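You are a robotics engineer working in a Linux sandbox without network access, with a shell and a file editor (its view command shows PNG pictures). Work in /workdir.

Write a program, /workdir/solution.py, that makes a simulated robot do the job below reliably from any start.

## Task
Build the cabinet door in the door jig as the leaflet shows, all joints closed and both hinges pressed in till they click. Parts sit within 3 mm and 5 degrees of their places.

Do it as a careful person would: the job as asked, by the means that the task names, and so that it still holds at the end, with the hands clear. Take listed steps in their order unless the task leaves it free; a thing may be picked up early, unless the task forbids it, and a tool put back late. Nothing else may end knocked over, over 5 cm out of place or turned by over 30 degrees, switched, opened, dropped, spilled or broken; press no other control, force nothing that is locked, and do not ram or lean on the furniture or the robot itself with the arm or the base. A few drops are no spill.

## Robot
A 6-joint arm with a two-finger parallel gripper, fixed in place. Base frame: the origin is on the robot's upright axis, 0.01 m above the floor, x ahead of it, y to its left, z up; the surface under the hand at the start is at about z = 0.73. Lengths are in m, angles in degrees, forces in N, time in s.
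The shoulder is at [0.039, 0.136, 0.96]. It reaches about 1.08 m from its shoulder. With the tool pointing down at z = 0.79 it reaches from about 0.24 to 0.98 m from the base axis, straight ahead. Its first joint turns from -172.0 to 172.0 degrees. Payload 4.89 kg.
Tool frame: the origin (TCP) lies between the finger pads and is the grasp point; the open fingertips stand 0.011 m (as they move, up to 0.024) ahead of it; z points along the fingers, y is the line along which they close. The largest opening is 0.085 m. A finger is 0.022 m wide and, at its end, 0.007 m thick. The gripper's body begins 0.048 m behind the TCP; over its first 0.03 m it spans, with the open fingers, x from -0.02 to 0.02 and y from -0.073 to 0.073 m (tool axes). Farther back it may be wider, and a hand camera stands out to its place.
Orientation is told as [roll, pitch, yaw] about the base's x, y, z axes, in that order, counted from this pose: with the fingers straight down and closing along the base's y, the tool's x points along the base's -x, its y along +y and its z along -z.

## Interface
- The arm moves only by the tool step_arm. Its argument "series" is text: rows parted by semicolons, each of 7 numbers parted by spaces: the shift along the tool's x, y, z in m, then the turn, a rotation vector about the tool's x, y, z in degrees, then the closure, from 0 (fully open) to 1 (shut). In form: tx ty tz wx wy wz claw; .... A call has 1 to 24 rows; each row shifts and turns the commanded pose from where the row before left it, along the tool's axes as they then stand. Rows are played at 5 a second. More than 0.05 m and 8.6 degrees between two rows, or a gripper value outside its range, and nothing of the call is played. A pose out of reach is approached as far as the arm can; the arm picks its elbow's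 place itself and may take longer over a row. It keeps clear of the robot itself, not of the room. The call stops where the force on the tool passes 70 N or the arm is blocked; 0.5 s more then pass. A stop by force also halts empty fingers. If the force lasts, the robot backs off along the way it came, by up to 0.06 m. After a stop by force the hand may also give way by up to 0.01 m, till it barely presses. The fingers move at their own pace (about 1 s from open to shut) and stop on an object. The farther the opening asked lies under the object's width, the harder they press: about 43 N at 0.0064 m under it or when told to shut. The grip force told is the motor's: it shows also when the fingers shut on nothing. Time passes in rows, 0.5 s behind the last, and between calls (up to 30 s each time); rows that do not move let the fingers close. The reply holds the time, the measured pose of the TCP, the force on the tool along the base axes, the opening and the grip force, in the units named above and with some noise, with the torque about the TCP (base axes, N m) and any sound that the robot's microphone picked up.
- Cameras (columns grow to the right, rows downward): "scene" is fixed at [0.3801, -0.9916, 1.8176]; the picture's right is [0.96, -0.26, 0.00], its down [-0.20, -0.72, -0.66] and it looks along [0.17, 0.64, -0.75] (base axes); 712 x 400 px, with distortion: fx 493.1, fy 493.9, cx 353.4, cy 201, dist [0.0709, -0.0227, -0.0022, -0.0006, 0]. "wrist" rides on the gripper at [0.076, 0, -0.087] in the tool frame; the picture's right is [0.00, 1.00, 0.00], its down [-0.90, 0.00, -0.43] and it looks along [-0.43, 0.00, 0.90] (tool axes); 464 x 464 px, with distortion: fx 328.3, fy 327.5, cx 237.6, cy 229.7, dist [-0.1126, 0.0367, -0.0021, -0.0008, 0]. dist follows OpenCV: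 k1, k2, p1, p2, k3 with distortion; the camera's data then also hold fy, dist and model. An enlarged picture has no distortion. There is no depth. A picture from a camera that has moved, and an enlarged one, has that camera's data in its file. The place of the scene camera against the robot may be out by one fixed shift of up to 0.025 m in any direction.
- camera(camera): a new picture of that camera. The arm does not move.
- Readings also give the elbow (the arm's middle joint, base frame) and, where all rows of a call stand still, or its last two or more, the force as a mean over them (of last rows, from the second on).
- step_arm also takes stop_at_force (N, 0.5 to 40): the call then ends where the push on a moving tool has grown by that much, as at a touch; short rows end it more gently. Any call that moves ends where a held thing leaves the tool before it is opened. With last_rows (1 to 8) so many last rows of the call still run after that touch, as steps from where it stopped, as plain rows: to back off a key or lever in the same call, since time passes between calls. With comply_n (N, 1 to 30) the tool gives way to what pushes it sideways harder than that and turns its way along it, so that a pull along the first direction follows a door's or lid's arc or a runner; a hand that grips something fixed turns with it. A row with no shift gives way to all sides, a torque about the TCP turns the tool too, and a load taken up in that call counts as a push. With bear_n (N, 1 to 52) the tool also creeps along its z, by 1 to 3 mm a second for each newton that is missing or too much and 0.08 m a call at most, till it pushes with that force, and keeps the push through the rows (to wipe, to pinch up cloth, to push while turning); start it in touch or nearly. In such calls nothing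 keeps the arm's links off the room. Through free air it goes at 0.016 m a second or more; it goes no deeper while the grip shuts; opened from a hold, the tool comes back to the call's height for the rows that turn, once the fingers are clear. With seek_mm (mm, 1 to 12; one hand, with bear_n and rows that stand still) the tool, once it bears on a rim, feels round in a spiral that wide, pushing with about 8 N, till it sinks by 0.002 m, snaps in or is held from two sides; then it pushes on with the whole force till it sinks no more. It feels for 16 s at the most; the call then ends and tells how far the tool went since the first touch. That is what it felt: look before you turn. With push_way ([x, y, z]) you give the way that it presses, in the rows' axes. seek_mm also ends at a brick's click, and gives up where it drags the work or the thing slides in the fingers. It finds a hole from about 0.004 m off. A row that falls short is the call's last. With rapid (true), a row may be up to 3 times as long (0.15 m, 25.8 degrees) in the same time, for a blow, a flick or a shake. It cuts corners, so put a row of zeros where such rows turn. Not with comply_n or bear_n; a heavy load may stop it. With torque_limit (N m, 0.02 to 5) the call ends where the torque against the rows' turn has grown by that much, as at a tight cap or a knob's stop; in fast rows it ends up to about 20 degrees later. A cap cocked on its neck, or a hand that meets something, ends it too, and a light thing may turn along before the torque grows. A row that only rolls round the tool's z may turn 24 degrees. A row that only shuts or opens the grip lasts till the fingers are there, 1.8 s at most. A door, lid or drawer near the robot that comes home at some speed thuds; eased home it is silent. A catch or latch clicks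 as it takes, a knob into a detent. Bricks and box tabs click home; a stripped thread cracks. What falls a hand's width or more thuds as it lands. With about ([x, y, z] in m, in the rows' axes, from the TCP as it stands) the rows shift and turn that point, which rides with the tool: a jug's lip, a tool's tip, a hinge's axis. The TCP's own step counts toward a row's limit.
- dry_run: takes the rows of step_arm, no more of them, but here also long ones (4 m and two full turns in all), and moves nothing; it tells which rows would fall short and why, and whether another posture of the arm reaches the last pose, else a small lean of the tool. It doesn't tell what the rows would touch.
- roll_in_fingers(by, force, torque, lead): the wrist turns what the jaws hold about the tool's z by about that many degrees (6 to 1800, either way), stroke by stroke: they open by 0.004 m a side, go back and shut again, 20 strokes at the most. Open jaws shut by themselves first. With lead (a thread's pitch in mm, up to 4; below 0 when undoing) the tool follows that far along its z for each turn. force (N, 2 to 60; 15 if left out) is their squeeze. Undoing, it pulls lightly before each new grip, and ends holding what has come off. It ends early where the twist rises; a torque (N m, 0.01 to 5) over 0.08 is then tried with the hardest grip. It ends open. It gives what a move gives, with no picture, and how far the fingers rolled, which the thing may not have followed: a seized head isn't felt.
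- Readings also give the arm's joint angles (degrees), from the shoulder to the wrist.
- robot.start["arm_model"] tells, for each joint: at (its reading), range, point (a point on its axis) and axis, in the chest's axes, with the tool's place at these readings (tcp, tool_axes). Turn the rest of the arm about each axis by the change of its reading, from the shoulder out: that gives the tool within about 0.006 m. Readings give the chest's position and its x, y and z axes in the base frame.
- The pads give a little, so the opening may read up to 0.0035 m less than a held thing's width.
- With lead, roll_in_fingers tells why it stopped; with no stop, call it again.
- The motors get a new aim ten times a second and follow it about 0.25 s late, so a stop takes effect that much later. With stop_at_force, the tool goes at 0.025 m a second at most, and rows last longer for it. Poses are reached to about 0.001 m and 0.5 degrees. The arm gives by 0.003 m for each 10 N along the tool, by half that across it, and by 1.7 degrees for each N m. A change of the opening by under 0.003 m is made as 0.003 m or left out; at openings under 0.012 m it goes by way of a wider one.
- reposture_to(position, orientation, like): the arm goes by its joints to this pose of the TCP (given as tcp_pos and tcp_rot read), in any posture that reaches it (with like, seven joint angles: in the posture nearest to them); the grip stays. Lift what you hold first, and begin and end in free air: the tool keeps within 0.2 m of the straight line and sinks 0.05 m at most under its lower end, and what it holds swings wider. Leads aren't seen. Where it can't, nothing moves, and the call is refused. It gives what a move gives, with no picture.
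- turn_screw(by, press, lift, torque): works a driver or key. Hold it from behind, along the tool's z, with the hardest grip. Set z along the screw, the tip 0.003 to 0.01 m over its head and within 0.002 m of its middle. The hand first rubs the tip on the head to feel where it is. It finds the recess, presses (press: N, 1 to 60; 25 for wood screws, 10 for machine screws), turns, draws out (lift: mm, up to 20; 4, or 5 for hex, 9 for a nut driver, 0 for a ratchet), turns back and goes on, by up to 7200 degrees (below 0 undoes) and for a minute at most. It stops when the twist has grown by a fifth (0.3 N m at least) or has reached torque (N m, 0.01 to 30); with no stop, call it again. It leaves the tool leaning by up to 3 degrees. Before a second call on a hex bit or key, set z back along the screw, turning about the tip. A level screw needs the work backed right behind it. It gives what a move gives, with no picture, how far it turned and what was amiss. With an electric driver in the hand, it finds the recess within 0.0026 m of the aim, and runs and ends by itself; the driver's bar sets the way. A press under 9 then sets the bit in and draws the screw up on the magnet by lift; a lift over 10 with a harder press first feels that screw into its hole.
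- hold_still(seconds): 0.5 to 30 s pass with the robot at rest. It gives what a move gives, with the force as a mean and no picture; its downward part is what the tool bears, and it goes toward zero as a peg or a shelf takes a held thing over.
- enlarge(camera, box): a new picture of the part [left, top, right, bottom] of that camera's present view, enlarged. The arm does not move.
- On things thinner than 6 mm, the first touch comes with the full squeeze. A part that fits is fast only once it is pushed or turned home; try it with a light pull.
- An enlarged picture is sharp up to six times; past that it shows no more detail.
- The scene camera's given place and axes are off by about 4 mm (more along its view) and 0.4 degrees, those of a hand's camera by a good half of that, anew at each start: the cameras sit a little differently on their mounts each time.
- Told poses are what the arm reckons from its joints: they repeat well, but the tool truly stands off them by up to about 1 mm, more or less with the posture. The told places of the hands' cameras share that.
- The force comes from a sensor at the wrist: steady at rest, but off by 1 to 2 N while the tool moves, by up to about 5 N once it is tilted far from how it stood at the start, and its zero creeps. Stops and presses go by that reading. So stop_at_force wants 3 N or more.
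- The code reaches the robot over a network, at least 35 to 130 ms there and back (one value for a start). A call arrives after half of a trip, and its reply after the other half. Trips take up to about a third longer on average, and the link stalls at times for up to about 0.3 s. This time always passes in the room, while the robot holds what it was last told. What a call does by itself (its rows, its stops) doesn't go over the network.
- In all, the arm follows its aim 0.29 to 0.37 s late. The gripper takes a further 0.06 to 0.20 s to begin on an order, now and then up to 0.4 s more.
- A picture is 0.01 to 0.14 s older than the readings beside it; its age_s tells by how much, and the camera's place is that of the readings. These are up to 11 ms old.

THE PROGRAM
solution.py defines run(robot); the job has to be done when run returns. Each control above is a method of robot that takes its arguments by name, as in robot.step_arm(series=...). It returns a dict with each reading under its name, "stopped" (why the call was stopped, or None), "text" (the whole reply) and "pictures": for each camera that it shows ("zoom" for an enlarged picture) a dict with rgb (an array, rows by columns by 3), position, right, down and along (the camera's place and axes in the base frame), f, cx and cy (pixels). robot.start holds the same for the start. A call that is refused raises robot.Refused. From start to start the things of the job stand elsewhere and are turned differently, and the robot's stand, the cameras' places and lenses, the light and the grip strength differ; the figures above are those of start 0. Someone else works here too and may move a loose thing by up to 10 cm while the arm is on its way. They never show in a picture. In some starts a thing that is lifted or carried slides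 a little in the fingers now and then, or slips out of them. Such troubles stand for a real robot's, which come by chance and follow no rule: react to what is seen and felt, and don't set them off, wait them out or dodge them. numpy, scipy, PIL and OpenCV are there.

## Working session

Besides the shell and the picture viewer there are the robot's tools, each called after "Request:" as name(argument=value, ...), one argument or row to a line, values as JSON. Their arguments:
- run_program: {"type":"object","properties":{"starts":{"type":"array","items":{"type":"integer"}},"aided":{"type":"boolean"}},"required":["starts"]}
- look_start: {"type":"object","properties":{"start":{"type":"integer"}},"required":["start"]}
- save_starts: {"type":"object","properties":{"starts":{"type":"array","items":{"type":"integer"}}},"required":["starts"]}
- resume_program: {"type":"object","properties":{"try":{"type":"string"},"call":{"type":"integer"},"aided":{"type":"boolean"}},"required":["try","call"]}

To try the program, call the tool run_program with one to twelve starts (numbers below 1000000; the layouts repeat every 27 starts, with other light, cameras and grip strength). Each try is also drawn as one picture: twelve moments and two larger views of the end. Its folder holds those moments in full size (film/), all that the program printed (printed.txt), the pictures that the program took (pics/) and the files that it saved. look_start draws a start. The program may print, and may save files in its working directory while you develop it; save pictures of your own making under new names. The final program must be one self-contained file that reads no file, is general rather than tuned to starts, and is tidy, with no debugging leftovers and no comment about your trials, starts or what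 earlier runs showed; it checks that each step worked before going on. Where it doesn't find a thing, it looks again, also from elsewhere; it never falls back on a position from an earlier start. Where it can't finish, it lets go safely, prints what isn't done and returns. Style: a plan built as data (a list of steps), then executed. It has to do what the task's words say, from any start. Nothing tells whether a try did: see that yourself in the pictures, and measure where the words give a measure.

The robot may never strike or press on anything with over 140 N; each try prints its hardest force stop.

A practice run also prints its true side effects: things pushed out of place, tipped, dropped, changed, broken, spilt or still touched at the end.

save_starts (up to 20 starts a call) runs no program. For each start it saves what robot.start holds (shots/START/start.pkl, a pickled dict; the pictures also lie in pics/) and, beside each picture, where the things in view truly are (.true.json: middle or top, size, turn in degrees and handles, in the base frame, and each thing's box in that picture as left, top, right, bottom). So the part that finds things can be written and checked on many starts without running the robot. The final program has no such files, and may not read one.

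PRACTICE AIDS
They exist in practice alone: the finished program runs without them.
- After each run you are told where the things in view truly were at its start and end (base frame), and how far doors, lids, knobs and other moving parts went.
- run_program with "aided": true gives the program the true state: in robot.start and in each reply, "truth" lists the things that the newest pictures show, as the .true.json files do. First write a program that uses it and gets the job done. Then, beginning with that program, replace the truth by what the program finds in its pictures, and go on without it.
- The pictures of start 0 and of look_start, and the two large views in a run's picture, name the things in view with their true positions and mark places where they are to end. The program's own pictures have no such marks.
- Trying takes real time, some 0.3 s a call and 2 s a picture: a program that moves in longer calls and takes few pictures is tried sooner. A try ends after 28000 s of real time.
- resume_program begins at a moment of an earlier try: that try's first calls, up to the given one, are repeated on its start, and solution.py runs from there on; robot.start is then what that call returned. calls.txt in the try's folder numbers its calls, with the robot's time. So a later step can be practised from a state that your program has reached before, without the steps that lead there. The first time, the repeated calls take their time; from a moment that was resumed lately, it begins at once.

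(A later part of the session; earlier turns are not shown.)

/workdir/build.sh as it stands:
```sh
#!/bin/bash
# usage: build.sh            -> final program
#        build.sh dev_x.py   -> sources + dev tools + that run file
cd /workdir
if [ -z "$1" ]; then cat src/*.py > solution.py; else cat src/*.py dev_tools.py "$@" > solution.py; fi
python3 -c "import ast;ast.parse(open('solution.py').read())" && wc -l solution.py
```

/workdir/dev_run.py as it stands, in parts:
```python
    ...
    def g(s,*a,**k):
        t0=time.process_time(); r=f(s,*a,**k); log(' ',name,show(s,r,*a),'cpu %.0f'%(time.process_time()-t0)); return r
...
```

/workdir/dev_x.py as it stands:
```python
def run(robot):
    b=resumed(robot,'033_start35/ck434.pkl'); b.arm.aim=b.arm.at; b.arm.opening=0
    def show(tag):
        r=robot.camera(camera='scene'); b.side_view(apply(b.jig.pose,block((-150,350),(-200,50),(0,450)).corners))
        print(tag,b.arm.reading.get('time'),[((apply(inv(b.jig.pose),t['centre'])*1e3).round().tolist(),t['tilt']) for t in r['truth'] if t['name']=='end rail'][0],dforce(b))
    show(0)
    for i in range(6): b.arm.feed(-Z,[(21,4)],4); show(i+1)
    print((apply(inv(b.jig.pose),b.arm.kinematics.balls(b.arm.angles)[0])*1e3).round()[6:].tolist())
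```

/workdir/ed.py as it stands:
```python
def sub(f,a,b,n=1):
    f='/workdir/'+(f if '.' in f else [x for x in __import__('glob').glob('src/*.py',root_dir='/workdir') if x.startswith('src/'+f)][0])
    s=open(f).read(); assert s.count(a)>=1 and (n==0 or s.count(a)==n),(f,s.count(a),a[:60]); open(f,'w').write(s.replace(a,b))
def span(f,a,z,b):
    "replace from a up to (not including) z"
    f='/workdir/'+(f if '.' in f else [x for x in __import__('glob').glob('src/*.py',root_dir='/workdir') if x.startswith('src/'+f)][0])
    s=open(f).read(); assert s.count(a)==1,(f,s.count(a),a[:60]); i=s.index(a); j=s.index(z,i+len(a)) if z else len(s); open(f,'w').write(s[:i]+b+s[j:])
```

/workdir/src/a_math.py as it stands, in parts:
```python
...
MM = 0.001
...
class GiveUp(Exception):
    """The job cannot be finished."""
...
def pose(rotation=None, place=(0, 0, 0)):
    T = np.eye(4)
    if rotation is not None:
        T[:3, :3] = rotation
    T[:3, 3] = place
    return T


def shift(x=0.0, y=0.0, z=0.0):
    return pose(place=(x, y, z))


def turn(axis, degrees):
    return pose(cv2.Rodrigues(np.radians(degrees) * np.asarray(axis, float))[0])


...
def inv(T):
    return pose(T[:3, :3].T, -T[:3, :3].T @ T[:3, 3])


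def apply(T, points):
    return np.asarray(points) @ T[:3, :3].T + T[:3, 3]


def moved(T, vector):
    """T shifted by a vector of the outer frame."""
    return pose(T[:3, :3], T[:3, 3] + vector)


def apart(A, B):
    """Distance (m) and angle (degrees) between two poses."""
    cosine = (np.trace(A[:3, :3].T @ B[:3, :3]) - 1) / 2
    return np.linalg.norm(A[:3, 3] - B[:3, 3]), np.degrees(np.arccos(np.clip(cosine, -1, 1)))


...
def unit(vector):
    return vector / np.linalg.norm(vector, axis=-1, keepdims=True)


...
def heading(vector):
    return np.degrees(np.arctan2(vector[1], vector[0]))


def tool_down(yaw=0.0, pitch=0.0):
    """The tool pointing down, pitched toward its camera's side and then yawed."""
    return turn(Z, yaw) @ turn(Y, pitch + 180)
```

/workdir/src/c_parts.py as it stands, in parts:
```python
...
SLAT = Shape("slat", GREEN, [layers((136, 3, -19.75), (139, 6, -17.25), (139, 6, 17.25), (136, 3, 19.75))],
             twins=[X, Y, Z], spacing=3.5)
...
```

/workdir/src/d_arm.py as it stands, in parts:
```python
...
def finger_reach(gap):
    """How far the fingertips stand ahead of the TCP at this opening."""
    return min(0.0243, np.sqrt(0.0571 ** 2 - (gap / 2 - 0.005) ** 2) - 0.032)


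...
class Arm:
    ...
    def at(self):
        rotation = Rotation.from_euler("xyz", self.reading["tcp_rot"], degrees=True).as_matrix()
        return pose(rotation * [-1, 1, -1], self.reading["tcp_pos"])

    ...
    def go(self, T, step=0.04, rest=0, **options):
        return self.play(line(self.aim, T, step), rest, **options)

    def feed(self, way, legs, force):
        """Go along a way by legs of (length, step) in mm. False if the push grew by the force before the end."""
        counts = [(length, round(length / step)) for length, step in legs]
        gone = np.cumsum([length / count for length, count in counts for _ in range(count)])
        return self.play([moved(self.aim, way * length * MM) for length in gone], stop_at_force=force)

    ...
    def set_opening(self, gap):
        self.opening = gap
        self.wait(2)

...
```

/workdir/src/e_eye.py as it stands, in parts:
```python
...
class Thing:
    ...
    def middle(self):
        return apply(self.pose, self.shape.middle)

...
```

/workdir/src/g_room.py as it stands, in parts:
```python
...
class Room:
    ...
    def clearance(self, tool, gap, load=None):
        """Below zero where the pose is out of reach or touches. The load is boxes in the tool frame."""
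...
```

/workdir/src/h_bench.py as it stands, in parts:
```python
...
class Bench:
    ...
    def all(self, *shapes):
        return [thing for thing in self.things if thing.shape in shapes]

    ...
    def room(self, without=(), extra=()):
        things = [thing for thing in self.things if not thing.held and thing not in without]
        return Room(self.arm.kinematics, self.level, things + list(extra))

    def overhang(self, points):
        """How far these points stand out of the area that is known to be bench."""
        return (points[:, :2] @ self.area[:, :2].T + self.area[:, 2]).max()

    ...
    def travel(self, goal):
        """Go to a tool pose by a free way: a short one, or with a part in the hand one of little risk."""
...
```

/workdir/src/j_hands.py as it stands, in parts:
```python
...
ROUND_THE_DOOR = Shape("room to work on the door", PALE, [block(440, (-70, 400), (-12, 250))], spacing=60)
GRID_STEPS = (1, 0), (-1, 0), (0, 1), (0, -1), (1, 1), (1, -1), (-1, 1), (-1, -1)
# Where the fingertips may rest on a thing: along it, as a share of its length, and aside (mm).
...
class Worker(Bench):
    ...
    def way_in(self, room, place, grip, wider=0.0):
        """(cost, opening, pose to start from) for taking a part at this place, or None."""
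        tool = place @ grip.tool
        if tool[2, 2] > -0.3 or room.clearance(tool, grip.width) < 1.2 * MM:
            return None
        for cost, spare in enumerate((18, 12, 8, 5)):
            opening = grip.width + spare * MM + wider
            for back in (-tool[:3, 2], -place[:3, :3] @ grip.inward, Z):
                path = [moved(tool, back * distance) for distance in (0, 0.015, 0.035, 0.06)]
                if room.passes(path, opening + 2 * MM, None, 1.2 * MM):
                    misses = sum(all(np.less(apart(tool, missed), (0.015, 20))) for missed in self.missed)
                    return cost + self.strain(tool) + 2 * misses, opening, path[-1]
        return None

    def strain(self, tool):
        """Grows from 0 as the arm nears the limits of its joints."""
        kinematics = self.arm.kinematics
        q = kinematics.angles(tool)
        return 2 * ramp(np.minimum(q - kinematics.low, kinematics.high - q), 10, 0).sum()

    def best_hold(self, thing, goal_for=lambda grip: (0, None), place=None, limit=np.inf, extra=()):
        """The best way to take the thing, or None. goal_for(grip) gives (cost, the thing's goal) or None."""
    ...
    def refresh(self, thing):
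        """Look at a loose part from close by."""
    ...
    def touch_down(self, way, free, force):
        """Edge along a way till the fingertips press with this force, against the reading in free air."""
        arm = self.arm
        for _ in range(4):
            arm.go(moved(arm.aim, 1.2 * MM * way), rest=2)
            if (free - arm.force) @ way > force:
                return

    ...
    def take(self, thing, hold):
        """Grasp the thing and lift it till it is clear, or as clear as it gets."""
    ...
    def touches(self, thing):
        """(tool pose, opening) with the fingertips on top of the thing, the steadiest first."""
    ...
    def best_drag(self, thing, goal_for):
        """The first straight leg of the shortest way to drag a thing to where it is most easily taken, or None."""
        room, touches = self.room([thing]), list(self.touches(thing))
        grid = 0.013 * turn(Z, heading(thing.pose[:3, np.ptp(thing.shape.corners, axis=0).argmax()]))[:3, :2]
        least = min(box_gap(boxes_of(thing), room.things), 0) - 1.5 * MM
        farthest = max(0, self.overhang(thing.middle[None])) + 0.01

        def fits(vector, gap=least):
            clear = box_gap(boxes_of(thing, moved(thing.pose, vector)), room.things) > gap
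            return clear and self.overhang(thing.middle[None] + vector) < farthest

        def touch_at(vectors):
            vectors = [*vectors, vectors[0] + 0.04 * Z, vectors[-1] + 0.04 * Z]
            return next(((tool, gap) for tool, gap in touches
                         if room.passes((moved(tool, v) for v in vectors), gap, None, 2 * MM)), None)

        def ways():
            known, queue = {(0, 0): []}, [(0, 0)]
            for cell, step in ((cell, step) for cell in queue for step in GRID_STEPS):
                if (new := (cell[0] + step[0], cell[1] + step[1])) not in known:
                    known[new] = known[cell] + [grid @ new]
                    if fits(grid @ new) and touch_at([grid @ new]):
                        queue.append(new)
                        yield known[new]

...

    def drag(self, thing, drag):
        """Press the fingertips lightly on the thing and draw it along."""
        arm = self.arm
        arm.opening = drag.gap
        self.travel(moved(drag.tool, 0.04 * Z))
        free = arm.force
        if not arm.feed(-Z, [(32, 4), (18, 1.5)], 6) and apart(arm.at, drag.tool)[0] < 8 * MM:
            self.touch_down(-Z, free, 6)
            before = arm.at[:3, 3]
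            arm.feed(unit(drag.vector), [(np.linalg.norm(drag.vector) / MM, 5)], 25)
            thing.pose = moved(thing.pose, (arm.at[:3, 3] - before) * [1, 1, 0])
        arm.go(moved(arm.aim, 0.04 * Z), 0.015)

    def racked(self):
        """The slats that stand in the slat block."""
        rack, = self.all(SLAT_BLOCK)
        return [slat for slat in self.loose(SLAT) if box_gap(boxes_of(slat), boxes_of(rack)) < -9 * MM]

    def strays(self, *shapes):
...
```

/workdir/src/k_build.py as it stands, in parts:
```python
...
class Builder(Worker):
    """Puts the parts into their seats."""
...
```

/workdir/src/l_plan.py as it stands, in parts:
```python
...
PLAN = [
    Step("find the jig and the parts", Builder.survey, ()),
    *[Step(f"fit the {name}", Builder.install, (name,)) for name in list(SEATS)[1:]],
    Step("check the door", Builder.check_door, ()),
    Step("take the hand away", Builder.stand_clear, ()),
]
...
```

```bash
cd /workdir && cat > /tmp/e.py <<'EOF'
from ed import *
sub('j','''                    misses = sum(all(np.less(apart(tool, missed), (0.015, 20))) for missed in self.missed)
                    return cost + self.strain(tool) + 2 * misses, opening, path[-1]
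        return None
''','''                    return cost + self.strain(tool) + 2 * self.misses(tool), opening, path[-1]
        return None

    def misses(self, tool):
        """How often the hand has come to about this pose in vain."""
        return sum(all(np.less(apart(tool, missed), (0.015, 20))) for missed in self.missed)
''')
sub('j','room, touches = self.room([thing]), list(self.touches(thing))','room, touches = self.room([thing]), sorted(self.touches(thing), key=self.misses)')
span('j','    def drag(self, thing, drag):','    def racked(self):','''    def drag(self, thing, drag):
        """Reach as far over the thing as there is room, press the fingertips lightly on it and draw it along."""
        arm, way = self.arm, unit(drag.vector)
        arm.opening = drag.gap
        self.missed.append(drag.tool)
        self.travel(moved(drag.tool, 0.04 * Z))
        free = arm.force
        if arm.feed(-Z, [(34, 4)], 6):
            self.touch_down(-way, free, 2.5)
            arm.go(moved(arm.aim, 1.2 * MM * way), rest=2)
            if not arm.feed(-Z, [(16, 1.5)], 6):
                self.touch_down(-Z, free, 6)
                before = arm.at[:3, 3]
                arm.feed(way, [(np.linalg.norm(drag.vector) / MM, 5)], 25)
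                thing.pose = moved(thing.pose, (arm.at[:3, 3] - before) * [1, 1, 0])
        arm.go(moved(arm.aim, 0.04 * Z), 0.015)

''')
EOF
PYTHONPATH=. python3 /tmp/e.py && sed -n '/def drag(self/,/def strays/p' src/j_hands.py && ./build.sh dev_run.py && printf '051_start1005/ck859.pkl 1\n' > resume.txt; cat ed.py
```

```text
    def drag(self, thing, drag):
        """Reach as far over the thing as there is room, press the fingertips lightly on it and draw it along."""
        arm, way = self.arm, unit(drag.vector)
        arm.opening = drag.gap
        self.missed.append(drag.tool)
        self.travel(moved(drag.tool, 0.04 * Z))
        free = arm.force
        if arm.feed(-Z, [(34, 4)], 6):
            self.touch_down(-way, free, 2.5)
            arm.go(moved(arm.aim, 1.2 * MM * way), rest=2)
            if not arm.feed(-Z, [(16, 1.5)], 6):
                self.touch_down(-Z, free, 6)
                before = arm.at[:3, 3]
                arm.feed(way, [(np.linalg.norm(drag.vector) / MM, 5)], 25)
                thing.pose = moved(thing.pose, (arm.at[:3, 3] - before) * [1, 1, 0])
        arm.go(moved(arm.aim, 0.04 * Z), 0.015)

    def racked(self):
        """The slats that stand in the slat block."""
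        rack, = self.all(SLAT_BLOCK)
        return [slat for slat in self.loose(SLAT) if box_gap(boxes_of(slat), boxes_of(rack)) < -9 * MM]

    def strays(self, *shapes):
2592 solution.py
def sub(f,a,b,n=1):
    f='/workdir/'+(f if '.' in f else [x for x in __import__('glob').glob('src/*.py',root_dir='/workdir') if x.startswith('src/'+f)][0])
    s=open(f).read(); assert s.count(a)>=1 and (n==0 or s.count(a)==n),(f,s.count(a),a[:60]); open(f,'w').write(s.replace(a,b))
def span(f,a,z,b):
    "replace from a up to (not including) z"
    f='/workdir/'+(f if '.' in f else [x for x in __import__('glob').glob('src/*.py',root_dir='/workdir') if x.startswith('src/'+f)][0])
    s=open(f).read(); assert s.count(a)==1,(f,s.count(a),a[:60]); i=s.index(a); j=s.index(z,i+len(a)) if z else len(s); open(f,'w').write(s[:i]+b+s[j:])
```

Request:
resume_program(
  try="051_start1005",
  call=859,
  aided=true,
)

```text
start 1005: the program ran to its end; ended at 2048 s after 37 calls; force stops 0; side effects: none; picture: runs/052_start1005/film.png
truly, at the start (base frame, m): plain stile middle [0.671, -0.247, 0.774], turned 88.0 degrees; end rail middle [0.901, 0.137, 0.758], turned 18.0 degrees; end rail middle [0.783, -0.26, 0.77], turned -78.0 degrees; center rail middle [0.914, -0.164, 0.758], turned -141.0 degrees; door slat middle [0.576, -0.567, 0.779], turned -101.0 degrees; door slat middle [0.611, -0.576, 0.779], turned -101.0 degrees; door slat middle [0.646, -0.584, 0.779], turned -101.0 degrees; door slat middle [0.682, -0.589, 0.779], turned -101.0 degrees; door slat middle [0.717, -0.599, 0.779], turned -101.0 degrees; door slat middle [0.753, -0.601, 0.779], turned -101.0 degrees; door slat middle [0.787, -0.612, 0.779], turned -101.0 degrees; door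 slat middle [0.822, -0.621, 0.779], turned -101.0 degrees; hinge stile middle [0.582, -0.209, 0.758], turned -91.0 degrees; cup hinge middle [0.591, 0.181, 0.759], turned 16.0 degrees; cup hinge middle [0.706, 0.257, 0.759], turned -63.0 degrees; rail block middle [0.768, 0.041, 0.765], turned -96.0 degrees
truly, at the end (base frame, m): plain stile middle [0.755, -0.276, 0.786], turned -96.0 degrees; end rail middle [0.773, -0.107, 0.883], turned -96.0 degrees; end rail middle [0.738, -0.446, 0.883], turned 84.0 degrees; center rail middle [0.756, -0.276, 0.883], turned 84.0 degrees; door slat middle [0.572, -0.566, 0.779], turned -101.0 degrees; door slat middle [0.747, -0.358, 0.823], turned -96.0 degrees; door slat middle [0.657, -0.498, 0.766], turned -87.0 degrees; door slat middle [0.763, -0.194, 0.902], turned -96.0 degrees; door slat middle [0.764, -0.194, 0.862], turned -96.0 degrees; door slat middle [0.699, -0.278, 0.759], turned -96.0 degrees; door slat middle [0.764, -0.194, 0.823], turned -96.0 degrees; door slat middle [0.728, -0.727, 0.752], turned -126.0 degrees; hinge stile middle [0.582, -0.209, 0.758], turned -91.0 degrees; cup hinge middle [0.591, 0.181, 0.759], turned 16.0 degrees; cup hinge middle [0.706, 0.257, 0.759], turned -63.0 degrees; rail block middle [0.768, 0.041, 0.765], turned -96.0 degrees
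[885] fit the right slat 4: the slat is not where it was
[896] ERR art(tool, missed), (0.015, 20))) for missed in self.missed)
                           ~~~~~^^^^^^^^^^^^^^
  File "solution.py", line 70, in apart
    cosine = (np.trace(A[:3, :3].T @ B[:3, :3]) - 1) / 2
                       ~^^^^^^^^
TypeError: tuple indices must be integers or slices, not tuple
```

```bash
cd /workdir && cat > /tmp/e.py <<'EOF'
from ed import *
sub('j','room, touches = self.room([thing]), sorted(self.touches(thing), key=self.misses)','room, touches = self.room([thing]), sorted(self.touches(thing), key=lambda touch: self.misses(touch[0]))')
EOF
PYTHONPATH=. python3 /tmp/e.py; cat > dev_lean.py <<'EOF'
_inst=Builder.install; _mr=Builder.make_room
def mr(s,seat,but): return _mr(s,seat,but) if seat.shape is SLAT or not getattr(s,'leaned',0) else None
Builder.make_room=mr
def inst(s,name):
    if name=='left slat 2': raise GiveUp('test over')
    _inst(s,name)
    if name=='plain stile' and not getattr(s,'leaned',0):
        s.leaned=1; arm=s.arm; J=s.jig.pose
        slat=min(s.racked(),key=lambda t:np.linalg.norm(t.middle[:2])); s.refresh(slat)
        place=J@shift(0.004,-0.035,0.0035)@turn(X,-15)@shift(z=0.01975)
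        room=s.room([slat])
        hold=s.best_hold(slat,lambda g:(0,None) if room.clearance(moved(place,0.05*Z)@g.tool,0.012)>0 else None)
        s.take(slat,hold); s.travel(moved(place,0.05*Z)@inv(slat.pose)); arm.go(place@inv(slat.pose),0.004,rest=2,stop_at_force=6)
        slat.pose,slat.held=arm.at@slat.pose,False
        arm.set_opening(0.013); arm.go(moved(arm.aim,0.06*Z),0.004); arm.set_opening(0)
        T=moved(tool_down(heading(J[:3,1])),apply(J,np.array([0.004,-0.062,0.004+finger_reach(0)])))
        arm.go(moved(T,0.1*Z)); arm.go(T,0.01,rest=2)
        foot=np.random.default_rng(int(J[0,3]*1e4)).uniform(21,27)
        arm.feed(J[:3,1],[(62-11-foot,1.5)],15); arm.go(moved(arm.aim,-0.01*J[:3,1]),0.005); arm.go(moved(arm.aim,0.1*Z))
        slat.pose=J@shift(0.004,-(foot-3)*MM,0.0005)@turn(X,-np.degrees(np.arcsin((foot-15.5)/37)))@shift(z=0.01975); s.refresh(slat)
Builder.install=inst
EOF
./build.sh dev_run.py dev_lean.py
```

```text
2613 solution.py
```

Request:
run_program(
  starts=[1005,1006,1007],
  aided=true,
)

```text
start 1005: the program ran to its end; ended at 1206 s after 750 calls; force stops 0; side effects: none; picture: runs/053_start1005/film.png
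truly, at the start (base frame, m): plain stile middle [0.671, -0.247, 0.774], turned 88.0 degrees; end rail middle [0.901, 0.137, 0.758], turned 18.0 degrees; end rail middle [0.783, -0.26, 0.77], turned -78.0 degrees; center rail middle [0.914, -0.164, 0.758], turned -141.0 degrees; door slat middle [0.576, -0.567, 0.779], turned -101.0 degrees; door slat middle [0.611, -0.576, 0.779], turned -101.0 degrees; door slat middle [0.646, -0.584, 0.779], turned -101.0 degrees; door slat middle [0.682, -0.589, 0.779], turned -101.0 degrees; door slat middle [0.717, -0.599, 0.779], turned -101.0 degrees; door slat middle [0.753, -0.601, 0.779], turned -101.0 degrees; door slat middle [0.787, -0.612, 0.779], turned -101.0 degrees; door slat middle [0.822, -0.621, 0.779], turned -101.0 degrees; hinge stile middle [0.582, -0.209, 0.758], turned -91.0 degrees; cup hinge middle [0.591, 0.181, 0.759], turned 16.0 degrees; cup hinge middle [0.706, 0.257, 0.759], turned -63.0 degrees; rail block middle [0.768, 0.041, 0.765], turned -96.0 degrees
truly, at the end (base frame, m): plain stile middle [0.755, -0.276, 0.786], turned 84.0 degrees; end rail middle [0.772, -0.107, 0.883], turned -96.0 degrees; end rail middle [0.738, -0.446, 0.883], turned 84.0 degrees; center rail middle [0.755, -0.276, 0.883], turned 84.0 degrees; door slat middle [0.747, -0.358, 0.941], turned -96.0 degrees; door slat middle [0.747, -0.358, 0.901], turned -96.0 degrees; door slat middle [0.747, -0.358, 0.862], turned -96.0 degrees; door slat middle [0.746, -0.359, 0.823], turned -96.0 degrees; door slat middle [0.763, -0.194, 0.941], turned -96.0 degrees; door slat middle [0.763, -0.195, 0.901], turned -96.0 degrees; door slat middle [0.763, -0.194, 0.862], turned -96.0 degrees; door slat middle [0.763,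 -0.194, 0.823], turned -96.0 degrees; hinge stile middle [0.754, -0.277, 0.98], turned -96.0 degrees; cup hinge middle [0.708, -0.377, 0.983], turned -96.0 degrees; cup hinge middle [0.729, -0.169, 0.983], turned -96.0 degrees
[596] fit the hinge stile: the hinge stile slipped out of the fingers
[750] The door is built.

start 1006: the program ran to its end; ended at 1322 s after 858 calls; force stops 0; side effects: none; picture: runs/053_start1006/film.png
truly, at the start (base frame, m): plain stile middle [0.771, -0.08, 0.761], turned -82.0 degrees; end rail middle [0.639, 0.235, 0.745], turned 11.0 degrees; end rail middle [0.921, 0.294, 0.745], turned -162.0 degrees; center rail middle [0.727, 0.367, 0.745], turned 88.0 degrees; door slat middle [0.719, -0.425, 0.766], turned -86.0 degrees; door slat middle [0.755, -0.423, 0.766], turned -86.0 degrees; door slat middle [0.791, -0.421, 0.766], turned -86.0 degrees; door slat middle [0.827, -0.416, 0.766], turned -86.0 degrees; door slat middle [0.863, -0.417, 0.766], turned -86.0 degrees; door slat middle [0.898, -0.41, 0.766], turned -86.0 degrees; door slat middle [0.935, -0.41, 0.766], turned -86.0 degrees; door slat middle [0.971, -0.409, 0.766], turned -86.0 degrees; hinge stile middle [0.644, -0.083, 0.745], turned -89.0 degrees; cup hinge middle [0.681, 0.426, 0.746], turned 88.0 degrees; cup hinge middle [0.908, 0.116, 0.774], turned 54.0 degrees
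truly, at the end (base frame, m): plain stile middle [0.854, -0.054, 0.773], turned -86.0 degrees; end rail middle [0.866, -0.224, 0.87], turned 94.0 degrees; end rail middle [0.843, 0.115, 0.87], turned -86.0 degrees; center rail middle [0.855, -0.054, 0.87], turned -86.0 degrees; door slat middle [0.86, -0.137, 0.928], turned -87.0 degrees; door slat middle [0.86, -0.136, 0.889], turned -86.0 degrees; door slat middle [0.86, -0.137, 0.849], turned -86.0 degrees; door slat middle [0.86, -0.136, 0.81], turned -86.0 degrees; door slat middle [0.849, 0.028, 0.928], turned -87.0 degrees; door slat middle [0.849, 0.028, 0.889], turned 94.0 degrees; door slat middle [0.849, 0.029, 0.849], turned -86.0 degrees; door slat middle [0.849, 0.028, 0.81], turned -86.0 degrees; hinge stile middle [0.854, -0.055, 0.967], turned -86.0 degrees; cup hinge middle [0.811, 0.048, 0.97], turned -86.0 degrees; cup hinge middle [0.825, -0.162, 0.97], turned -86.0 degrees
[65] fit the plain stile: the cup hinge is not seen under the fingers
[158] fit the center rail: the center rail slipped out of the fingers
[408] fit the left slat 3: the slat slipped out of the fingers
[434] fit the left slat 3: the slat slipped out of the fingers
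[858] The door is built.

start 1007: the program ran to its end; ended at 1185 s after 756 calls; force stops 0; side effects: none; picture: runs/053_start1007/film.png
truly, at the start (base frame, m): plain stile middle [0.751, -0.147, 0.762], turned -96.0 degrees; end rail middle [0.737, 0.329, 0.746], turned 4.0 degrees; end rail middle [0.912, 0.318, 0.746], turned 26.0 degrees; center rail middle [0.684, 0.077, 0.746], turned 89.0 degrees; door slat middle [0.623, -0.469, 0.767], turned -96.0 degrees; door slat middle [0.659, -0.474, 0.767], turned -96.0 degrees; door slat middle [0.694, -0.479, 0.767], turned -96.0 degrees; door slat middle [0.73, -0.481, 0.767], turned -96.0 degrees; door slat middle [0.766, -0.488, 0.767], turned -96.0 degrees; door slat middle [0.802, -0.488, 0.767], turned -96.0 degrees; door slat middle [0.837, -0.495, 0.767], turned -96.0 degrees; door slat middle [0.873, -0.501, 0.767], turned -96.0 degrees; hinge stile middle [0.647, -0.161, 0.746], turned -86.0 degrees; cup hinge middle [0.805, 0.356, 0.747], turned 99.0 degrees; cup hinge middle [0.68, 0.151, 0.747], turned 175.0 degrees; rail block middle [0.839, 0.145, 0.753], turned -96.0 degrees
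truly, at the end (base frame, m): plain stile middle [0.855, -0.159, 0.774], turned -96.0 degrees; end rail middle [0.836, -0.328, 0.871], turned 84.0 degrees; end rail middle [0.874, 0.01, 0.871], turned -96.0 degrees; center rail middle [0.855, -0.159, 0.871], turned -96.0 degrees; door slat middle [0.846, -0.241, 0.929], turned -97.0 degrees; door slat middle [0.846, -0.241, 0.89], turned -97.0 degrees; door slat middle [0.846, -0.241, 0.85], turned -96.0 degrees; door slat middle [0.845, -0.24, 0.811], turned -96.0 degrees; door slat middle [0.864, -0.078, 0.929], turned -97.0 degrees; door slat middle [0.864, -0.077, 0.89], turned -97.0 degrees; door slat middle [0.864, -0.076, 0.85], turned -97.0 degrees; door slat middle [0.864, -0.077, 0.811], turned -96.0 degrees; hinge stile middle [0.854, -0.159, 0.968], turned -96.0 degrees; cup hinge middle [0.83, -0.051, 0.971], turned -96.0 degrees; cup hinge middle [0.807, -0.26, 0.971], turned -96.0 degrees
[192] fit the right rail: the end rail is not seen under the fingers
[200] fit the right rail: the end rail is not where it was
[756] The door is built.
```

```bash
cd /workdir && for s in 1005 1006 1007; do echo == $s; grep -n "array\|touch_down" runs/053_start$s/log.txt | cut -c1-170 | head -14; done
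```

```text
== 1005
== 1006
== 1007
```

```bash
cd /workdir && cat >> dev_lean.py <<'EOF'
PLAN[:]=[st._replace(action=inst) if st.action is _inst else st for st in PLAN]
EOF
./build.sh dev_run.py dev_lean.py
```

```text
2614 solution.py
```

Request:
run_program(
  starts=[1005,1007],
  aided=true,
)

```text
start 1005: the program ran to its end; ended at 728 s after 369 calls; force stops 0; side effects: none; picture: runs/054_start1005/film.png
truly, at the start (base frame, m): plain stile middle [0.671, -0.247, 0.774], turned 88.0 degrees; end rail middle [0.901, 0.137, 0.758], turned 18.0 degrees; end rail middle [0.783, -0.26, 0.77], turned -78.0 degrees; center rail middle [0.914, -0.164, 0.758], turned -141.0 degrees; door slat middle [0.576, -0.567, 0.779], turned -101.0 degrees; door slat middle [0.611, -0.576, 0.779], turned -101.0 degrees; door slat middle [0.646, -0.584, 0.779], turned -101.0 degrees; door slat middle [0.682, -0.589, 0.779], turned -101.0 degrees; door slat middle [0.717, -0.599, 0.779], turned -101.0 degrees; door slat middle [0.753, -0.601, 0.779], turned -101.0 degrees; door slat middle [0.787, -0.612, 0.779], turned -101.0 degrees; door slat middle [0.822, -0.621, 0.779], turned -101.0 degrees; hinge stile middle [0.582, -0.209, 0.758], turned -91.0 degrees; cup hinge middle [0.591, 0.181, 0.759], turned 16.0 degrees; cup hinge middle [0.706, 0.257, 0.759], turned -63.0 degrees; rail block middle [0.768, 0.041, 0.765], turned -96.0 degrees
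truly, at the end (base frame, m): plain stile middle [0.755, -0.276, 0.786], turned 84.0 degrees; end rail middle [0.772, -0.107, 0.883], turned -96.0 degrees; end rail middle [0.738, -0.445, 0.883], turned 85.0 degrees; center rail middle [0.755, -0.277, 0.883], turned 84.0 degrees; door slat middle [0.699, -0.276, 0.759], turned -96.0 degrees; door slat middle [0.526, -0.557, 0.779], turned -102.0 degrees; door slat middle [0.56, -0.566, 0.779], turned -102.0 degrees; door slat middle [0.596, -0.571, 0.779], turned -102.0 degrees; door slat middle [0.631, -0.581, 0.779], turned -102.0 degrees; door slat middle [0.667, -0.584, 0.779], turned -102.0 degrees; door slat middle [0.701, -0.595, 0.779], turned -102.0 degrees; door slat middle [0.763, -0.194, 0.823], turned -96.0 degrees; hinge stile middle [0.582, -0.209, 0.758], turned -91.0 degrees; cup hinge middle [0.591, 0.181, 0.759], turned 16.0 degrees; cup hinge middle [0.706, 0.257, 0.759], turned -63.0 degrees
[144] fit the plain stile: the slat is not where it was
[295] fit the left slat 1: the slat is not where it was
[368] fit the left slat 2: test over
[369] Not done: fit the left slat 2; fit the left slat 3; fit the left slat 4; fit the right slat 1; fit the right slat 2; fit the right slat 3; fit the right slat 4; fit the hinge stile; fit the right hinge; fit the left hinge; check the door; take the hand away

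start 1007: the program ran to its end; ended at 521 s after 298 calls; force stops 0; side effects: none; picture: runs/054_start1007/film.png
truly, at the start (base frame, m): plain stile middle [0.751, -0.147, 0.762], turned -96.0 degrees; end rail middle [0.737, 0.329, 0.746], turned 4.0 degrees; end rail middle [0.912, 0.318, 0.746], turned 26.0 degrees; center rail middle [0.684, 0.077, 0.746], turned 89.0 degrees; door slat middle [0.623, -0.469, 0.767], turned -96.0 degrees; door slat middle [0.659, -0.474, 0.767], turned -96.0 degrees; door slat middle [0.694, -0.479, 0.767], turned -96.0 degrees; door slat middle [0.73, -0.481, 0.767], turned -96.0 degrees; door slat middle [0.766, -0.488, 0.767], turned -96.0 degrees; door slat middle [0.802, -0.488, 0.767], turned -96.0 degrees; door slat middle [0.837, -0.495, 0.767], turned -96.0 degrees; door slat middle [0.873, -0.501, 0.767], turned -96.0 degrees; hinge stile middle [0.647, -0.161, 0.746], turned -86.0 degrees; cup hinge middle [0.805, 0.356, 0.747], turned 99.0 degrees; cup hinge middle [0.68, 0.151, 0.747], turned 175.0 degrees; rail block middle [0.839, 0.145, 0.753], turned -96.0 degrees
truly, at the end (base frame, m): plain stile middle [0.855, -0.159, 0.774], turned -96.0 degrees; end rail middle [0.836, -0.328, 0.871], turned 83.0 degrees; end rail middle [0.874, 0.01, 0.871], turned -97.0 degrees; center rail middle [0.855, -0.159, 0.871], turned -97.0 degrees; door slat middle [0.864, -0.078, 0.811], turned -96.0 degrees; door slat middle [0.659, -0.474, 0.767], turned -96.0 degrees; door slat middle [0.694, -0.479, 0.767], turned -96.0 degrees; door slat middle [0.73, -0.481, 0.767], turned -96.0 degrees; door slat middle [0.766, -0.488, 0.767], turned -96.0 degrees; door slat middle [0.802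, -0.488, 0.767], turned -96.0 degrees; door slat middle [0.837, -0.495, 0.767], turned -96.0 degrees; door slat middle [0.873, -0.501, 0.767], turned -96.0 degrees; hinge stile middle [0.647, -0.161, 0.746], turned -86.0 degrees; cup hinge middle [0.805, 0.356, 0.747], turned 99.0 degrees; cup hinge middle [0.68, 0.151, 0.747], turned 175.0 degrees
[119] fit the plain stile: the slat is not where it was
[297] fit the left slat 2: test over
[298] Not done: fit the left slat 2; fit the left slat 3; fit the left slat 4; fit the right slat 1; fit the right slat 2; fit the right slat 3; fit the right slat 4; fit the hinge stile; fit the right hinge; fit the left hinge; check the door; take the hand away
```

```bash
cd /workdir && for s in 1005 1007; do echo == $s; grep -n "array\|touch_down\|PRINT\|refresh slat\|STEP" runs/054_start$s/log.txt | cut -c1-170 | head -34; done
```

```text
== 1005
1:[0 0s] STEP find the jig and the parts t=0
23:[56 120s] STEP fit the plain stile t=113
49:[120 202s]   refresh slat [575.9, -566.0, 778.9] [-0.37, 0.41, -101.31] [-0.1, 1.0, -0.1] cpu 1
53:[144 233s] PRINT fit the plain stile: the slat is not where it was
62:[158 260s] STEP fit the center rail t=317
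80:[194 303s] STEP fit the left rail t=373
101:[231 346s] STEP fit the right rail t=428
123:[269 396s] STEP fit the left slat 1 t=487
124:[269 419s]   next_move slat ('[711.4, -275.3, 792.9] [7.51, 157.84, -1.46]', 0.045, array([-0.052,  0.005,  0.   ])) cpu 23
125:[275 433s]   refresh slat [719.9, -276.3, 764.8] [-70.44, -64.32, 65.75] [-2.1, 1.7, 0.8] cpu 1
126:[275 456s]   next_move slat ('[711.5, -275.5, 793.1] [7.5, 157.84, -1.46]', 0.045, array([-0.052,  0.005,  0.   ])) cpu 23
128:[281 470s]   touch_down tip 27.3 F [-0.4 -0.5  0.6] cpu 0
131:[286 474s]   touch_down tip 18.3 F [-0.8  1.1  8.8] cpu 0
134:[295 494s] PRINT fit the left slat 1: the slat is not where it was
139:[312 538s]   refresh slat [611.3, -574.2, 779.5] [0.06, -0.09, -101.26] [0.3, 1.8, 0.5] cpu 1
142:[334 567s]   refresh slat [736.3, -601.8, 779.4] [0.36, -0.59, -101.57] [0.3, 2.2, 0.4] cpu 0
158:[368 615s] STEP fit the left slat 2 t=723
159:[368 615s] PRINT fit the left slat 2: test over
161:[368 615s] STEP put down what is held t=723
163:[368 615s] STEP take the hand away t=723
164:[369 617s] PRINT Not done: fit the left slat 2; fit the left slat 3; fit the left slat 4; fit the right slat 1; fit the right slat 2; fit the right slat 3; fit the ri
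== 1007
1:[0 0s] STEP find the jig and the parts t=0
23:[55 119s] STEP fit the plain stile t=111
40:[94 160s]   refresh slat [622.4, -468.3, 768.1] [-0.04, -0.73, 83.6] [-0.6, 0.7, 1.1] cpu 1
44:[119 197s] PRINT fit the plain stile: the slat is not where it was
53:[133 225s] STEP fit the center rail t=262
70:[166 267s] STEP fit the left rail t=316
91:[205 312s] STEP fit the right rail t=375
113:[244 357s] STEP fit the left slat 1 t=434
115:[250 373s]   refresh slat [792.5, -154.6, 748.1] [-51.04, 63.39, -84.18] [-0.5, 0.4, 1.1] cpu 1
117:[259 389s]   touch_down tip 8.0 F [ 0.7 -0.8  1.2] cpu 0
134:[297 432s] STEP fit the left slat 2 t=516
135:[297 432s] PRINT fit the left slat 2: test over
137:[297 432s] STEP put down what is held t=516
139:[297 432s] STEP take the hand away t=516
140:[298 434s] PRINT Not done: fit the left slat 2; fit the left slat 3; fit the left slat 4; fit the right slat 1; fit the right slat 2; fit the right slat 3; fit the ri
```

```bash
cd /workdir && cat > dev_lean.py <<'EOF'
_inst=Builder.install; _mr=Builder.make_room
def mr(s,seat,but): return _mr(s,seat,but) if seat.shape is SLAT or not getattr(s,'leaned',0) else None
Builder.make_room=mr
def inst(s,name):
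    if name=='left slat 2': raise GiveUp('test over')
    _inst(s,name)
    if name=='plain stile' and not getattr(s,'leaned',0):
        s.leaned=1; arm=s.arm; J=s.jig.pose
        slat=min(s.racked(),key=lambda t:np.linalg.norm(t.middle[:2])); s.refresh(slat)
        place=J@shift(0.004,-0.0205,0.028)@turn(X,-12)@shift(z=0.01975)
        room=s.room([slat])
        hold=s.best_hold(slat,lambda g:(0,None) if room.clearance(moved(place,0.05*Z)@g.tool,0.012)>0 else None)
        s.take(slat,hold); s.travel(moved(place,0.05*Z)@inv(slat.pose)); arm.go(place@inv(slat.pose),0.004,rest=2,stop_at_force=6)
        slat.pose,slat.held=arm.at@slat.pose,False
        arm.set_opening(0.013); arm.go(moved(arm.aim,0.06*Z),0.01)
        slat.pose=moved(place,-0.0275*Z); s.refresh(slat)
PLAN[:]=[st._replace(action=inst) if st.action is _inst else st for st in PLAN]
EOF
./build.sh dev_run.py dev_lean.py
```

```text
2609 solution.py
```

Request:
run_program(
  starts=[1005,1007],
  aided=true,
)

```text
start 1005: the program ran to its end; ended at 755 s after 362 calls; force stops 0; side effects: none; picture: runs/055_start1005/film.png
truly, at the start (base frame, m): plain stile middle [0.671, -0.247, 0.774], turned 88.0 degrees; end rail middle [0.901, 0.137, 0.758], turned 18.0 degrees; end rail middle [0.783, -0.26, 0.77], turned -78.0 degrees; center rail middle [0.914, -0.164, 0.758], turned -141.0 degrees; door slat middle [0.576, -0.567, 0.779], turned -101.0 degrees; door slat middle [0.611, -0.576, 0.779], turned -101.0 degrees; door slat middle [0.646, -0.584, 0.779], turned -101.0 degrees; door slat middle [0.682, -0.589, 0.779], turned -101.0 degrees; door slat middle [0.717, -0.599, 0.779], turned -101.0 degrees; door slat middle [0.753, -0.601, 0.779], turned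 -101.0 degrees; door slat middle [0.787, -0.612, 0.779], turned -101.0 degrees; door slat middle [0.822, -0.621, 0.779], turned -101.0 degrees; hinge stile middle [0.582, -0.209, 0.758], turned -91.0 degrees; cup hinge middle [0.591, 0.181, 0.759], turned 16.0 degrees; cup hinge middle [0.706, 0.257, 0.759], turned -63.0 degrees; rail block middle [0.768, 0.041, 0.765], turned -96.0 degrees
truly, at the end (base frame, m): plain stile middle [0.755, -0.276, 0.786], turned 84.0 degrees; end rail middle [0.738, -0.445, 0.883], turned 85.0 degrees; end rail middle [0.772, -0.107, 0.883], turned -95.0 degrees; center rail middle [0.755, -0.277, 0.883], turned 85.0 degrees; door slat middle [0.763, -0.193, 0.823], turned -96.0 degrees; door slat middle [0.611, -0.576, 0.779], turned -101.0 degrees; door slat middle [0.646, -0.584, 0.779], turned -101.0 degrees; door slat middle [0.682, -0.589, 0.779], turned -101.0 degrees; door slat middle [0.717, -0.599, 0.779], turned -101.0 degrees; door slat middle [0.753, -0.601, 0.779], turned -101.0 degrees; door slat middle [0.787, -0.612, 0.779], turned -101.0 degrees; door slat middle [0.822, -0.621, 0.779], turned -101.0 degrees; hinge stile middle [0.582, -0.209, 0.758], turned -91.0 degrees; cup hinge middle [0.591, 0.181, 0.759], turned 16.0 degrees; cup hinge middle [0.706, 0.257, 0.759], turned -63.0 degrees
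[271] fit the left slat 1: the slat is not where it was
[309] fit the left slat 1: the slat is not where it was
[361] fit the left slat 2: test over
[362] Not done: fit the left slat 2; fit the left slat 3; fit the left slat 4; fit the right slat 1; fit the right slat 2; fit the right slat 3; fit the right slat 4; fit the hinge stile; fit the right hinge; fit the left hinge; check the door; take the hand away

start 1007: the program ran to its end; ended at 2898 s after 985 calls; force stops 0; side effects: none; picture: runs/055_start1007/film.png
truly, at the start (base frame, m): plain stile middle [0.751, -0.147, 0.762], turned -96.0 degrees; end rail middle [0.737, 0.329, 0.746], turned 4.0 degrees; end rail middle [0.912, 0.318, 0.746], turned 26.0 degrees; center rail middle [0.684, 0.077, 0.746], turned 89.0 degrees; door slat middle [0.623, -0.469, 0.767], turned -96.0 degrees; door slat middle [0.659, -0.474, 0.767], turned -96.0 degrees; door slat middle [0.694, -0.479, 0.767], turned -96.0 degrees; door slat middle [0.73, -0.481, 0.767], turned -96.0 degrees; door slat middle [0.766, -0.488, 0.767], turned -96.0 degrees; door slat middle [0.802, -0.488, 0.767], turned -96.0 degrees; door slat middle [0.837, -0.495, 0.767], turned -96.0 degrees; door slat middle [0.873, -0.501, 0.767], turned -96.0 degrees; hinge stile middle [0.647, -0.161, 0.746], turned -86.0 degrees; cup hinge middle [0.805, 0.356, 0.747], turned 99.0 degrees; cup hinge middle [0.68, 0.151, 0.747], turned 175.0 degrees; rail block middle [0.839, 0.145, 0.753], turned -96.0 degrees
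truly, at the end (base frame, m): plain stile middle [0.856, -0.159, 0.774], turned -96.0 degrees; end rail middle [0.837, -0.327, 0.871], turned 84.0 degrees; end rail middle [0.875, 0.01, 0.871], turned -96.0 degrees; center rail middle [0.856, -0.159, 0.871], turned -97.0 degrees; door slat middle [0.838, -0.162, 0.768], turned -96.0 degrees; door slat middle [0.659, -0.474, 0.767], turned -96.0 degrees; door slat middle [0.694, -0.479, 0.767], turned -96.0 degrees; door slat middle [0.73, -0.481, 0.767], turned -96.0 degrees; door slat middle [0.766, -0.488, 0.767], turned -96.0 degrees; door slat middle [0.802, -0.488, 0.767], turned -96.0 degrees; door slat middle [0.837, -0.495, 0.767], turned -96.0 degrees; door slat middle [0.873, -0.501, 0.767], turned -96.0 degrees; hinge stile middle [0.647, -0.161, 0.746], turned -86.0 degrees; cup hinge middle [0.805, 0.356, 0.747], turned 99.0 degrees; cup hinge middle [0.68, 0.151, 0.747], turned 175.0 degrees
[282] fit the left slat 1: the slat is not where it was
[319] fit the left slat 1: the slat is not where it was
[356] fit the left slat 1: the slat is not where it was
[393] fit the left slat 1: the slat is not where it was
[430] fit the left slat 1: the slat is not where it was
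[467] fit the left slat 1: the slat is not where it was
[503] fit the left slat 1: the slat is not where it was
[540] fit the left slat 1: the slat is not where it was
[577] fit the left slat 1: the slat is not where it was
[614] fit the left slat 1: the slat is not where it was
[651] fit the left slat 1: the slat is not where it was
[688] fit the left slat 1: the slat is not where it was
[725] fit the left slat 1: the slat is not where it was
[762] fit the left slat 1: the slat is not where it was
[799] fit the left slat 1: the slat is not where it was
[836] fit the left slat 1: the slat is not where it was
[873] fit the left slat 1: the slat is not where it was
[910] fit the left slat 1: the slat is not where it was
[947] fit the left slat 1: the slat is not where it was
[984] fit the left slat 1: the slat is not where it was
[985] Not done: fit the left slat 1; fit the left slat 2; fit the left slat 3; fit the left slat 4; fit the right slat 1; fit the right slat 2; fit the right slat 3; fit the right slat 4; fit the hinge stile; fit the right hinge; fit the left hinge; check the door; take the hand away
```

```bash
cd /workdir && for s in 1005 1007; do echo == $s; grep -n "array\|touch_down\|PRINT\|refresh slat" runs/055_start$s/log.txt | cut -c1-150 | head -30; done
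```

```text
== 1005
49:[117 184s]   refresh slat [576.1, -565.9, 778.7] [-0.31, 0.35, -101.32] [0.1, 1.1, -0.3] cpu 1
51:[135 205s]   refresh slat [738.1, -277.3, 781.1] [-7.71, 8.43, -94.91] [-0.9, 1.7, 0.1] cpu 1
115:[245 358s]   next_move slat ('[722.8, -275.9, 818.8] [7.14, 157.86, -1.39]', 0.045, array([-0.055, -0.034,  0.   ])) cpu 23
116:[251 371s]   refresh slat [737.7, -276.9, 781.4] [-7.54, 8.12, -94.99] [-1.3, 1.1, 0.4] cpu 1
117:[251 396s]   next_move slat ('[722.4, -275.5, 819.1] [7.23, 157.85, -1.4]', 0.045, array([-0.053, -0.008,  0.   ])) cpu 24
119:[257 411s]   touch_down tip 53.8 F [-1.  -0.5  0.7] cpu 0
122:[262 416s]   touch_down tip 45.0 F [-0.6 -0.5  7.1] cpu 0
125:[271 440s] PRINT fit the left slat 1: the slat is not where it was
129:[282 484s]   next_move slat ('[711.8, -278.3, 793.0] [4.18, 157.95, -0.81]', 0.045, array([-0.052,  0.003,  0.   ])) cpu 24
130:[288 500s]   refresh slat [720.8, -278.6, 764.1] [-68.3, 71.71, -71.62] [-1.2, 1.4, 0.1] cpu 1
131:[288 523s]   next_move slat ('[712.4, -278.2, 792.2] [4.3, 157.95, -0.84]', 0.045, array([-0.052,  0.003,  0.   ])) cpu 23
133:[295 539s]   touch_down tip 26.7 F [-0.5 -0.7  0. ] cpu 0
136:[300 543s]   touch_down tip 18.5 F [-0.3 -0.1  7.5] cpu 0
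139:[309 564s] PRINT fit the left slat 1: the slat is not where it was
144:[326 607s]   refresh slat [699.5, -277.3, 760.7] [-86.25, -81.71, 57.45] [-0.5, 1.7, 0.7] cpu 1
146:[336 632s]   touch_down tip 10.8 F [-0.8  0.4  3.1] cpu 0
161:[361 661s] PRINT fit the left slat 2: test over
166:[362 663s] PRINT Not done: fit the left slat 2; fit the left slat 3; fit the left slat 4; fit the right slat 1; fit the right slat 2; fit the righ
== 1007
40:[94 159s]   refresh slat [622.7, -468.1, 768.0] [0.83, -0.12, -96.4] [-0.3, 0.9, 1.0] cpu 1
42:[111 180s]   refresh slat [833.1, -161.2, 770.0] [-0.29, 0.53, -96.8] [-0.9, -0.2, 1.0] cpu 1
109:[240 356s]   next_move slat ('[820.4, -159.7, 810.1] [8.61, 144.78, -2.71]', 0.045, array([-0.043, -0.034,  0.   ])) cpu 20
110:[246 368s]   refresh slat [832.9, -160.9, 770.2] [-0.94, 0.93, -96.89] [-1.1, 0.1, 1.2] cpu 1
111:[246 390s]   next_move slat ('[820.2, -159.4, 810.2] [8.71, 144.78, -2.75]', 0.045, array([-0.043, -0.034,  0.   ])) cpu 21
113:[252 403s]   touch_down tip 56.5 F [ 1.1 -0.8 -1.3] cpu 0
115:[255 428s]   next_move slat ('[816.8, -187.0, 810.2] [8.71, 144.78, -2.75]', 0.045, array([-0.043, -0.034,  0.   ])) cpu 22
116:[262 443s]   refresh slat [837.1, -161.8, 770.2] [-9.96, 11.3, -95.96] [-0.9, 0.2, 2.2] cpu 1
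117:[262 465s]   next_move slat ('[821.8, -160.1, 807.4] [8.89, 157.78, -1.73]', 0.045, array([-0.056, -0.033,  0.   ])) cpu 22
119:[268 478s]   touch_down tip 53.5 F [ 0.5 -0.6 -0.8] cpu 0
122:[273 484s]   touch_down tip 44.6 F [ 0.3 -0.3  6.9] cpu 0
125:[282 504s] PRINT fit the left slat 1: the slat is not where it was
129:[293 547s]   next_move slat ('[822.1, -159.5, 806.6] [8.64, 157.79, -1.68]', 0.045, array([-0.056, -0.033,  0.   ])) cpu 23
130:[299 564s]   refresh slat [837.6, -161.2, 770.1] [11.44, 9.72, 83.16] [-0.4, 0.8, 2.1] cpu 1
131:[299 587s]   next_move slat ('[822.3, -159.5, 807.4] [8.89, 157.78, -1.73]', 0.045, array([-0.056, -0.033,  0.   ])) cpu 23
133:[305 601s]   touch_down tip 54.3 F [ 0.8 -0.5 -1.5] cpu 0
136:[310 607s]   touch_down tip 45.0 F [-0.2  0.1  6.8] cpu 0
139:[319 626s] PRINT fit the left slat 1: the slat is not where it was
143:[330 668s]   next_move slat ('[821.9, -159.6, 806.2] [8.56, 157.79, -1.66]', 0.045, array([-0.056, -0.033,  0.   ])) cpu 22
144:[336 684s]   refresh slat [837.8, -161.2, 770.0] [11.33, 9.82, 83.13] [-0.2, 0.8, 2.0] cpu 1
145:[336 706s]   next_move slat ('[822.6, -159.4, 807.2] [8.91, 157.77, -1.73]', 0.045, array([-0.056, -0.033,  0.   ])) cpu 22
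147:[342 718s]   touch_down tip 53.4 F [ 0.5 -0.9 -2.1] cpu 0
150:[347 724s]   touch_down tip 44.7 F [-0.2 -0.4  6.2] cpu 0
153:[356 741s] PRINT fit the left slat 1: the slat is not where it was
157:[367 783s]   next_move slat ('[821.5, -159.7, 806.0] [9.09, 157.77, -1.77]', 0.045, array([-0.056, -0.033,  0.   ])) cpu 22
158:[373 798s]   refresh slat [837.8, -161.2, 769.7] [11.48, 9.9, 83.13] [-0.2, 0.8, 1.7] cpu 1
159:[373 819s]   next_move slat ('[822.5, -159.5, 806.9] [8.9, 157.78, -1.73]', 0.045, array([-0.056, -0.033,  0.   ])) cpu 21
161:[379 832s]   touch_down tip 53.7 F [ 0.5 -1.1 -1.7] cpu 0
164:[384 839s]   touch_down tip 44.8 F [ 0.2 -0.4  6.6] cpu 0
167:[393 857s] PRINT fit the left slat 1: the slat is not where it was
```

```bash
cd /workdir && cat > /tmp/e.py <<'EOF'
from ed import *
sub('j','''        """The first straight leg of the shortest way to drag a thing to where it is most easily taken, or None."""
''','''        """The first straight leg of the shortest way to drag a thing to where it is most easily taken, or None.

        A slat on its edge is drawn square to its length, so that it falls flat.
        """
''')
sub('j','''        farthest = max(0, self.overhang(thing.middle[None])) + 0.01
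''','''        farthest = max(0, self.overhang(thing.middle[None])) + 0.01
        steps = GRID_STEPS[:2] if thing.shape is SLAT and abs(thing.pose[2, 2]) > 0.85 else GRID_STEPS
''')
sub('j','for cell in queue for step in GRID_STEPS','for cell in queue for step in steps')
sub('j','GRID_STEPS = (1, 0), (-1, 0), (0, 1), (0, -1),','GRID_STEPS = (0, 1), (0, -1), (1, 0), (-1, 0),')
EOF
PYTHONPATH=. python3 /tmp/e.py; ./build.sh dev_run.py; printf '055_start1007/ck240.pkl 1\n' > resume.txt; ls runs/055_start1007/ck240.pkl
```

```text
2596 solution.py
runs/055_start1007/ck240.pkl
```

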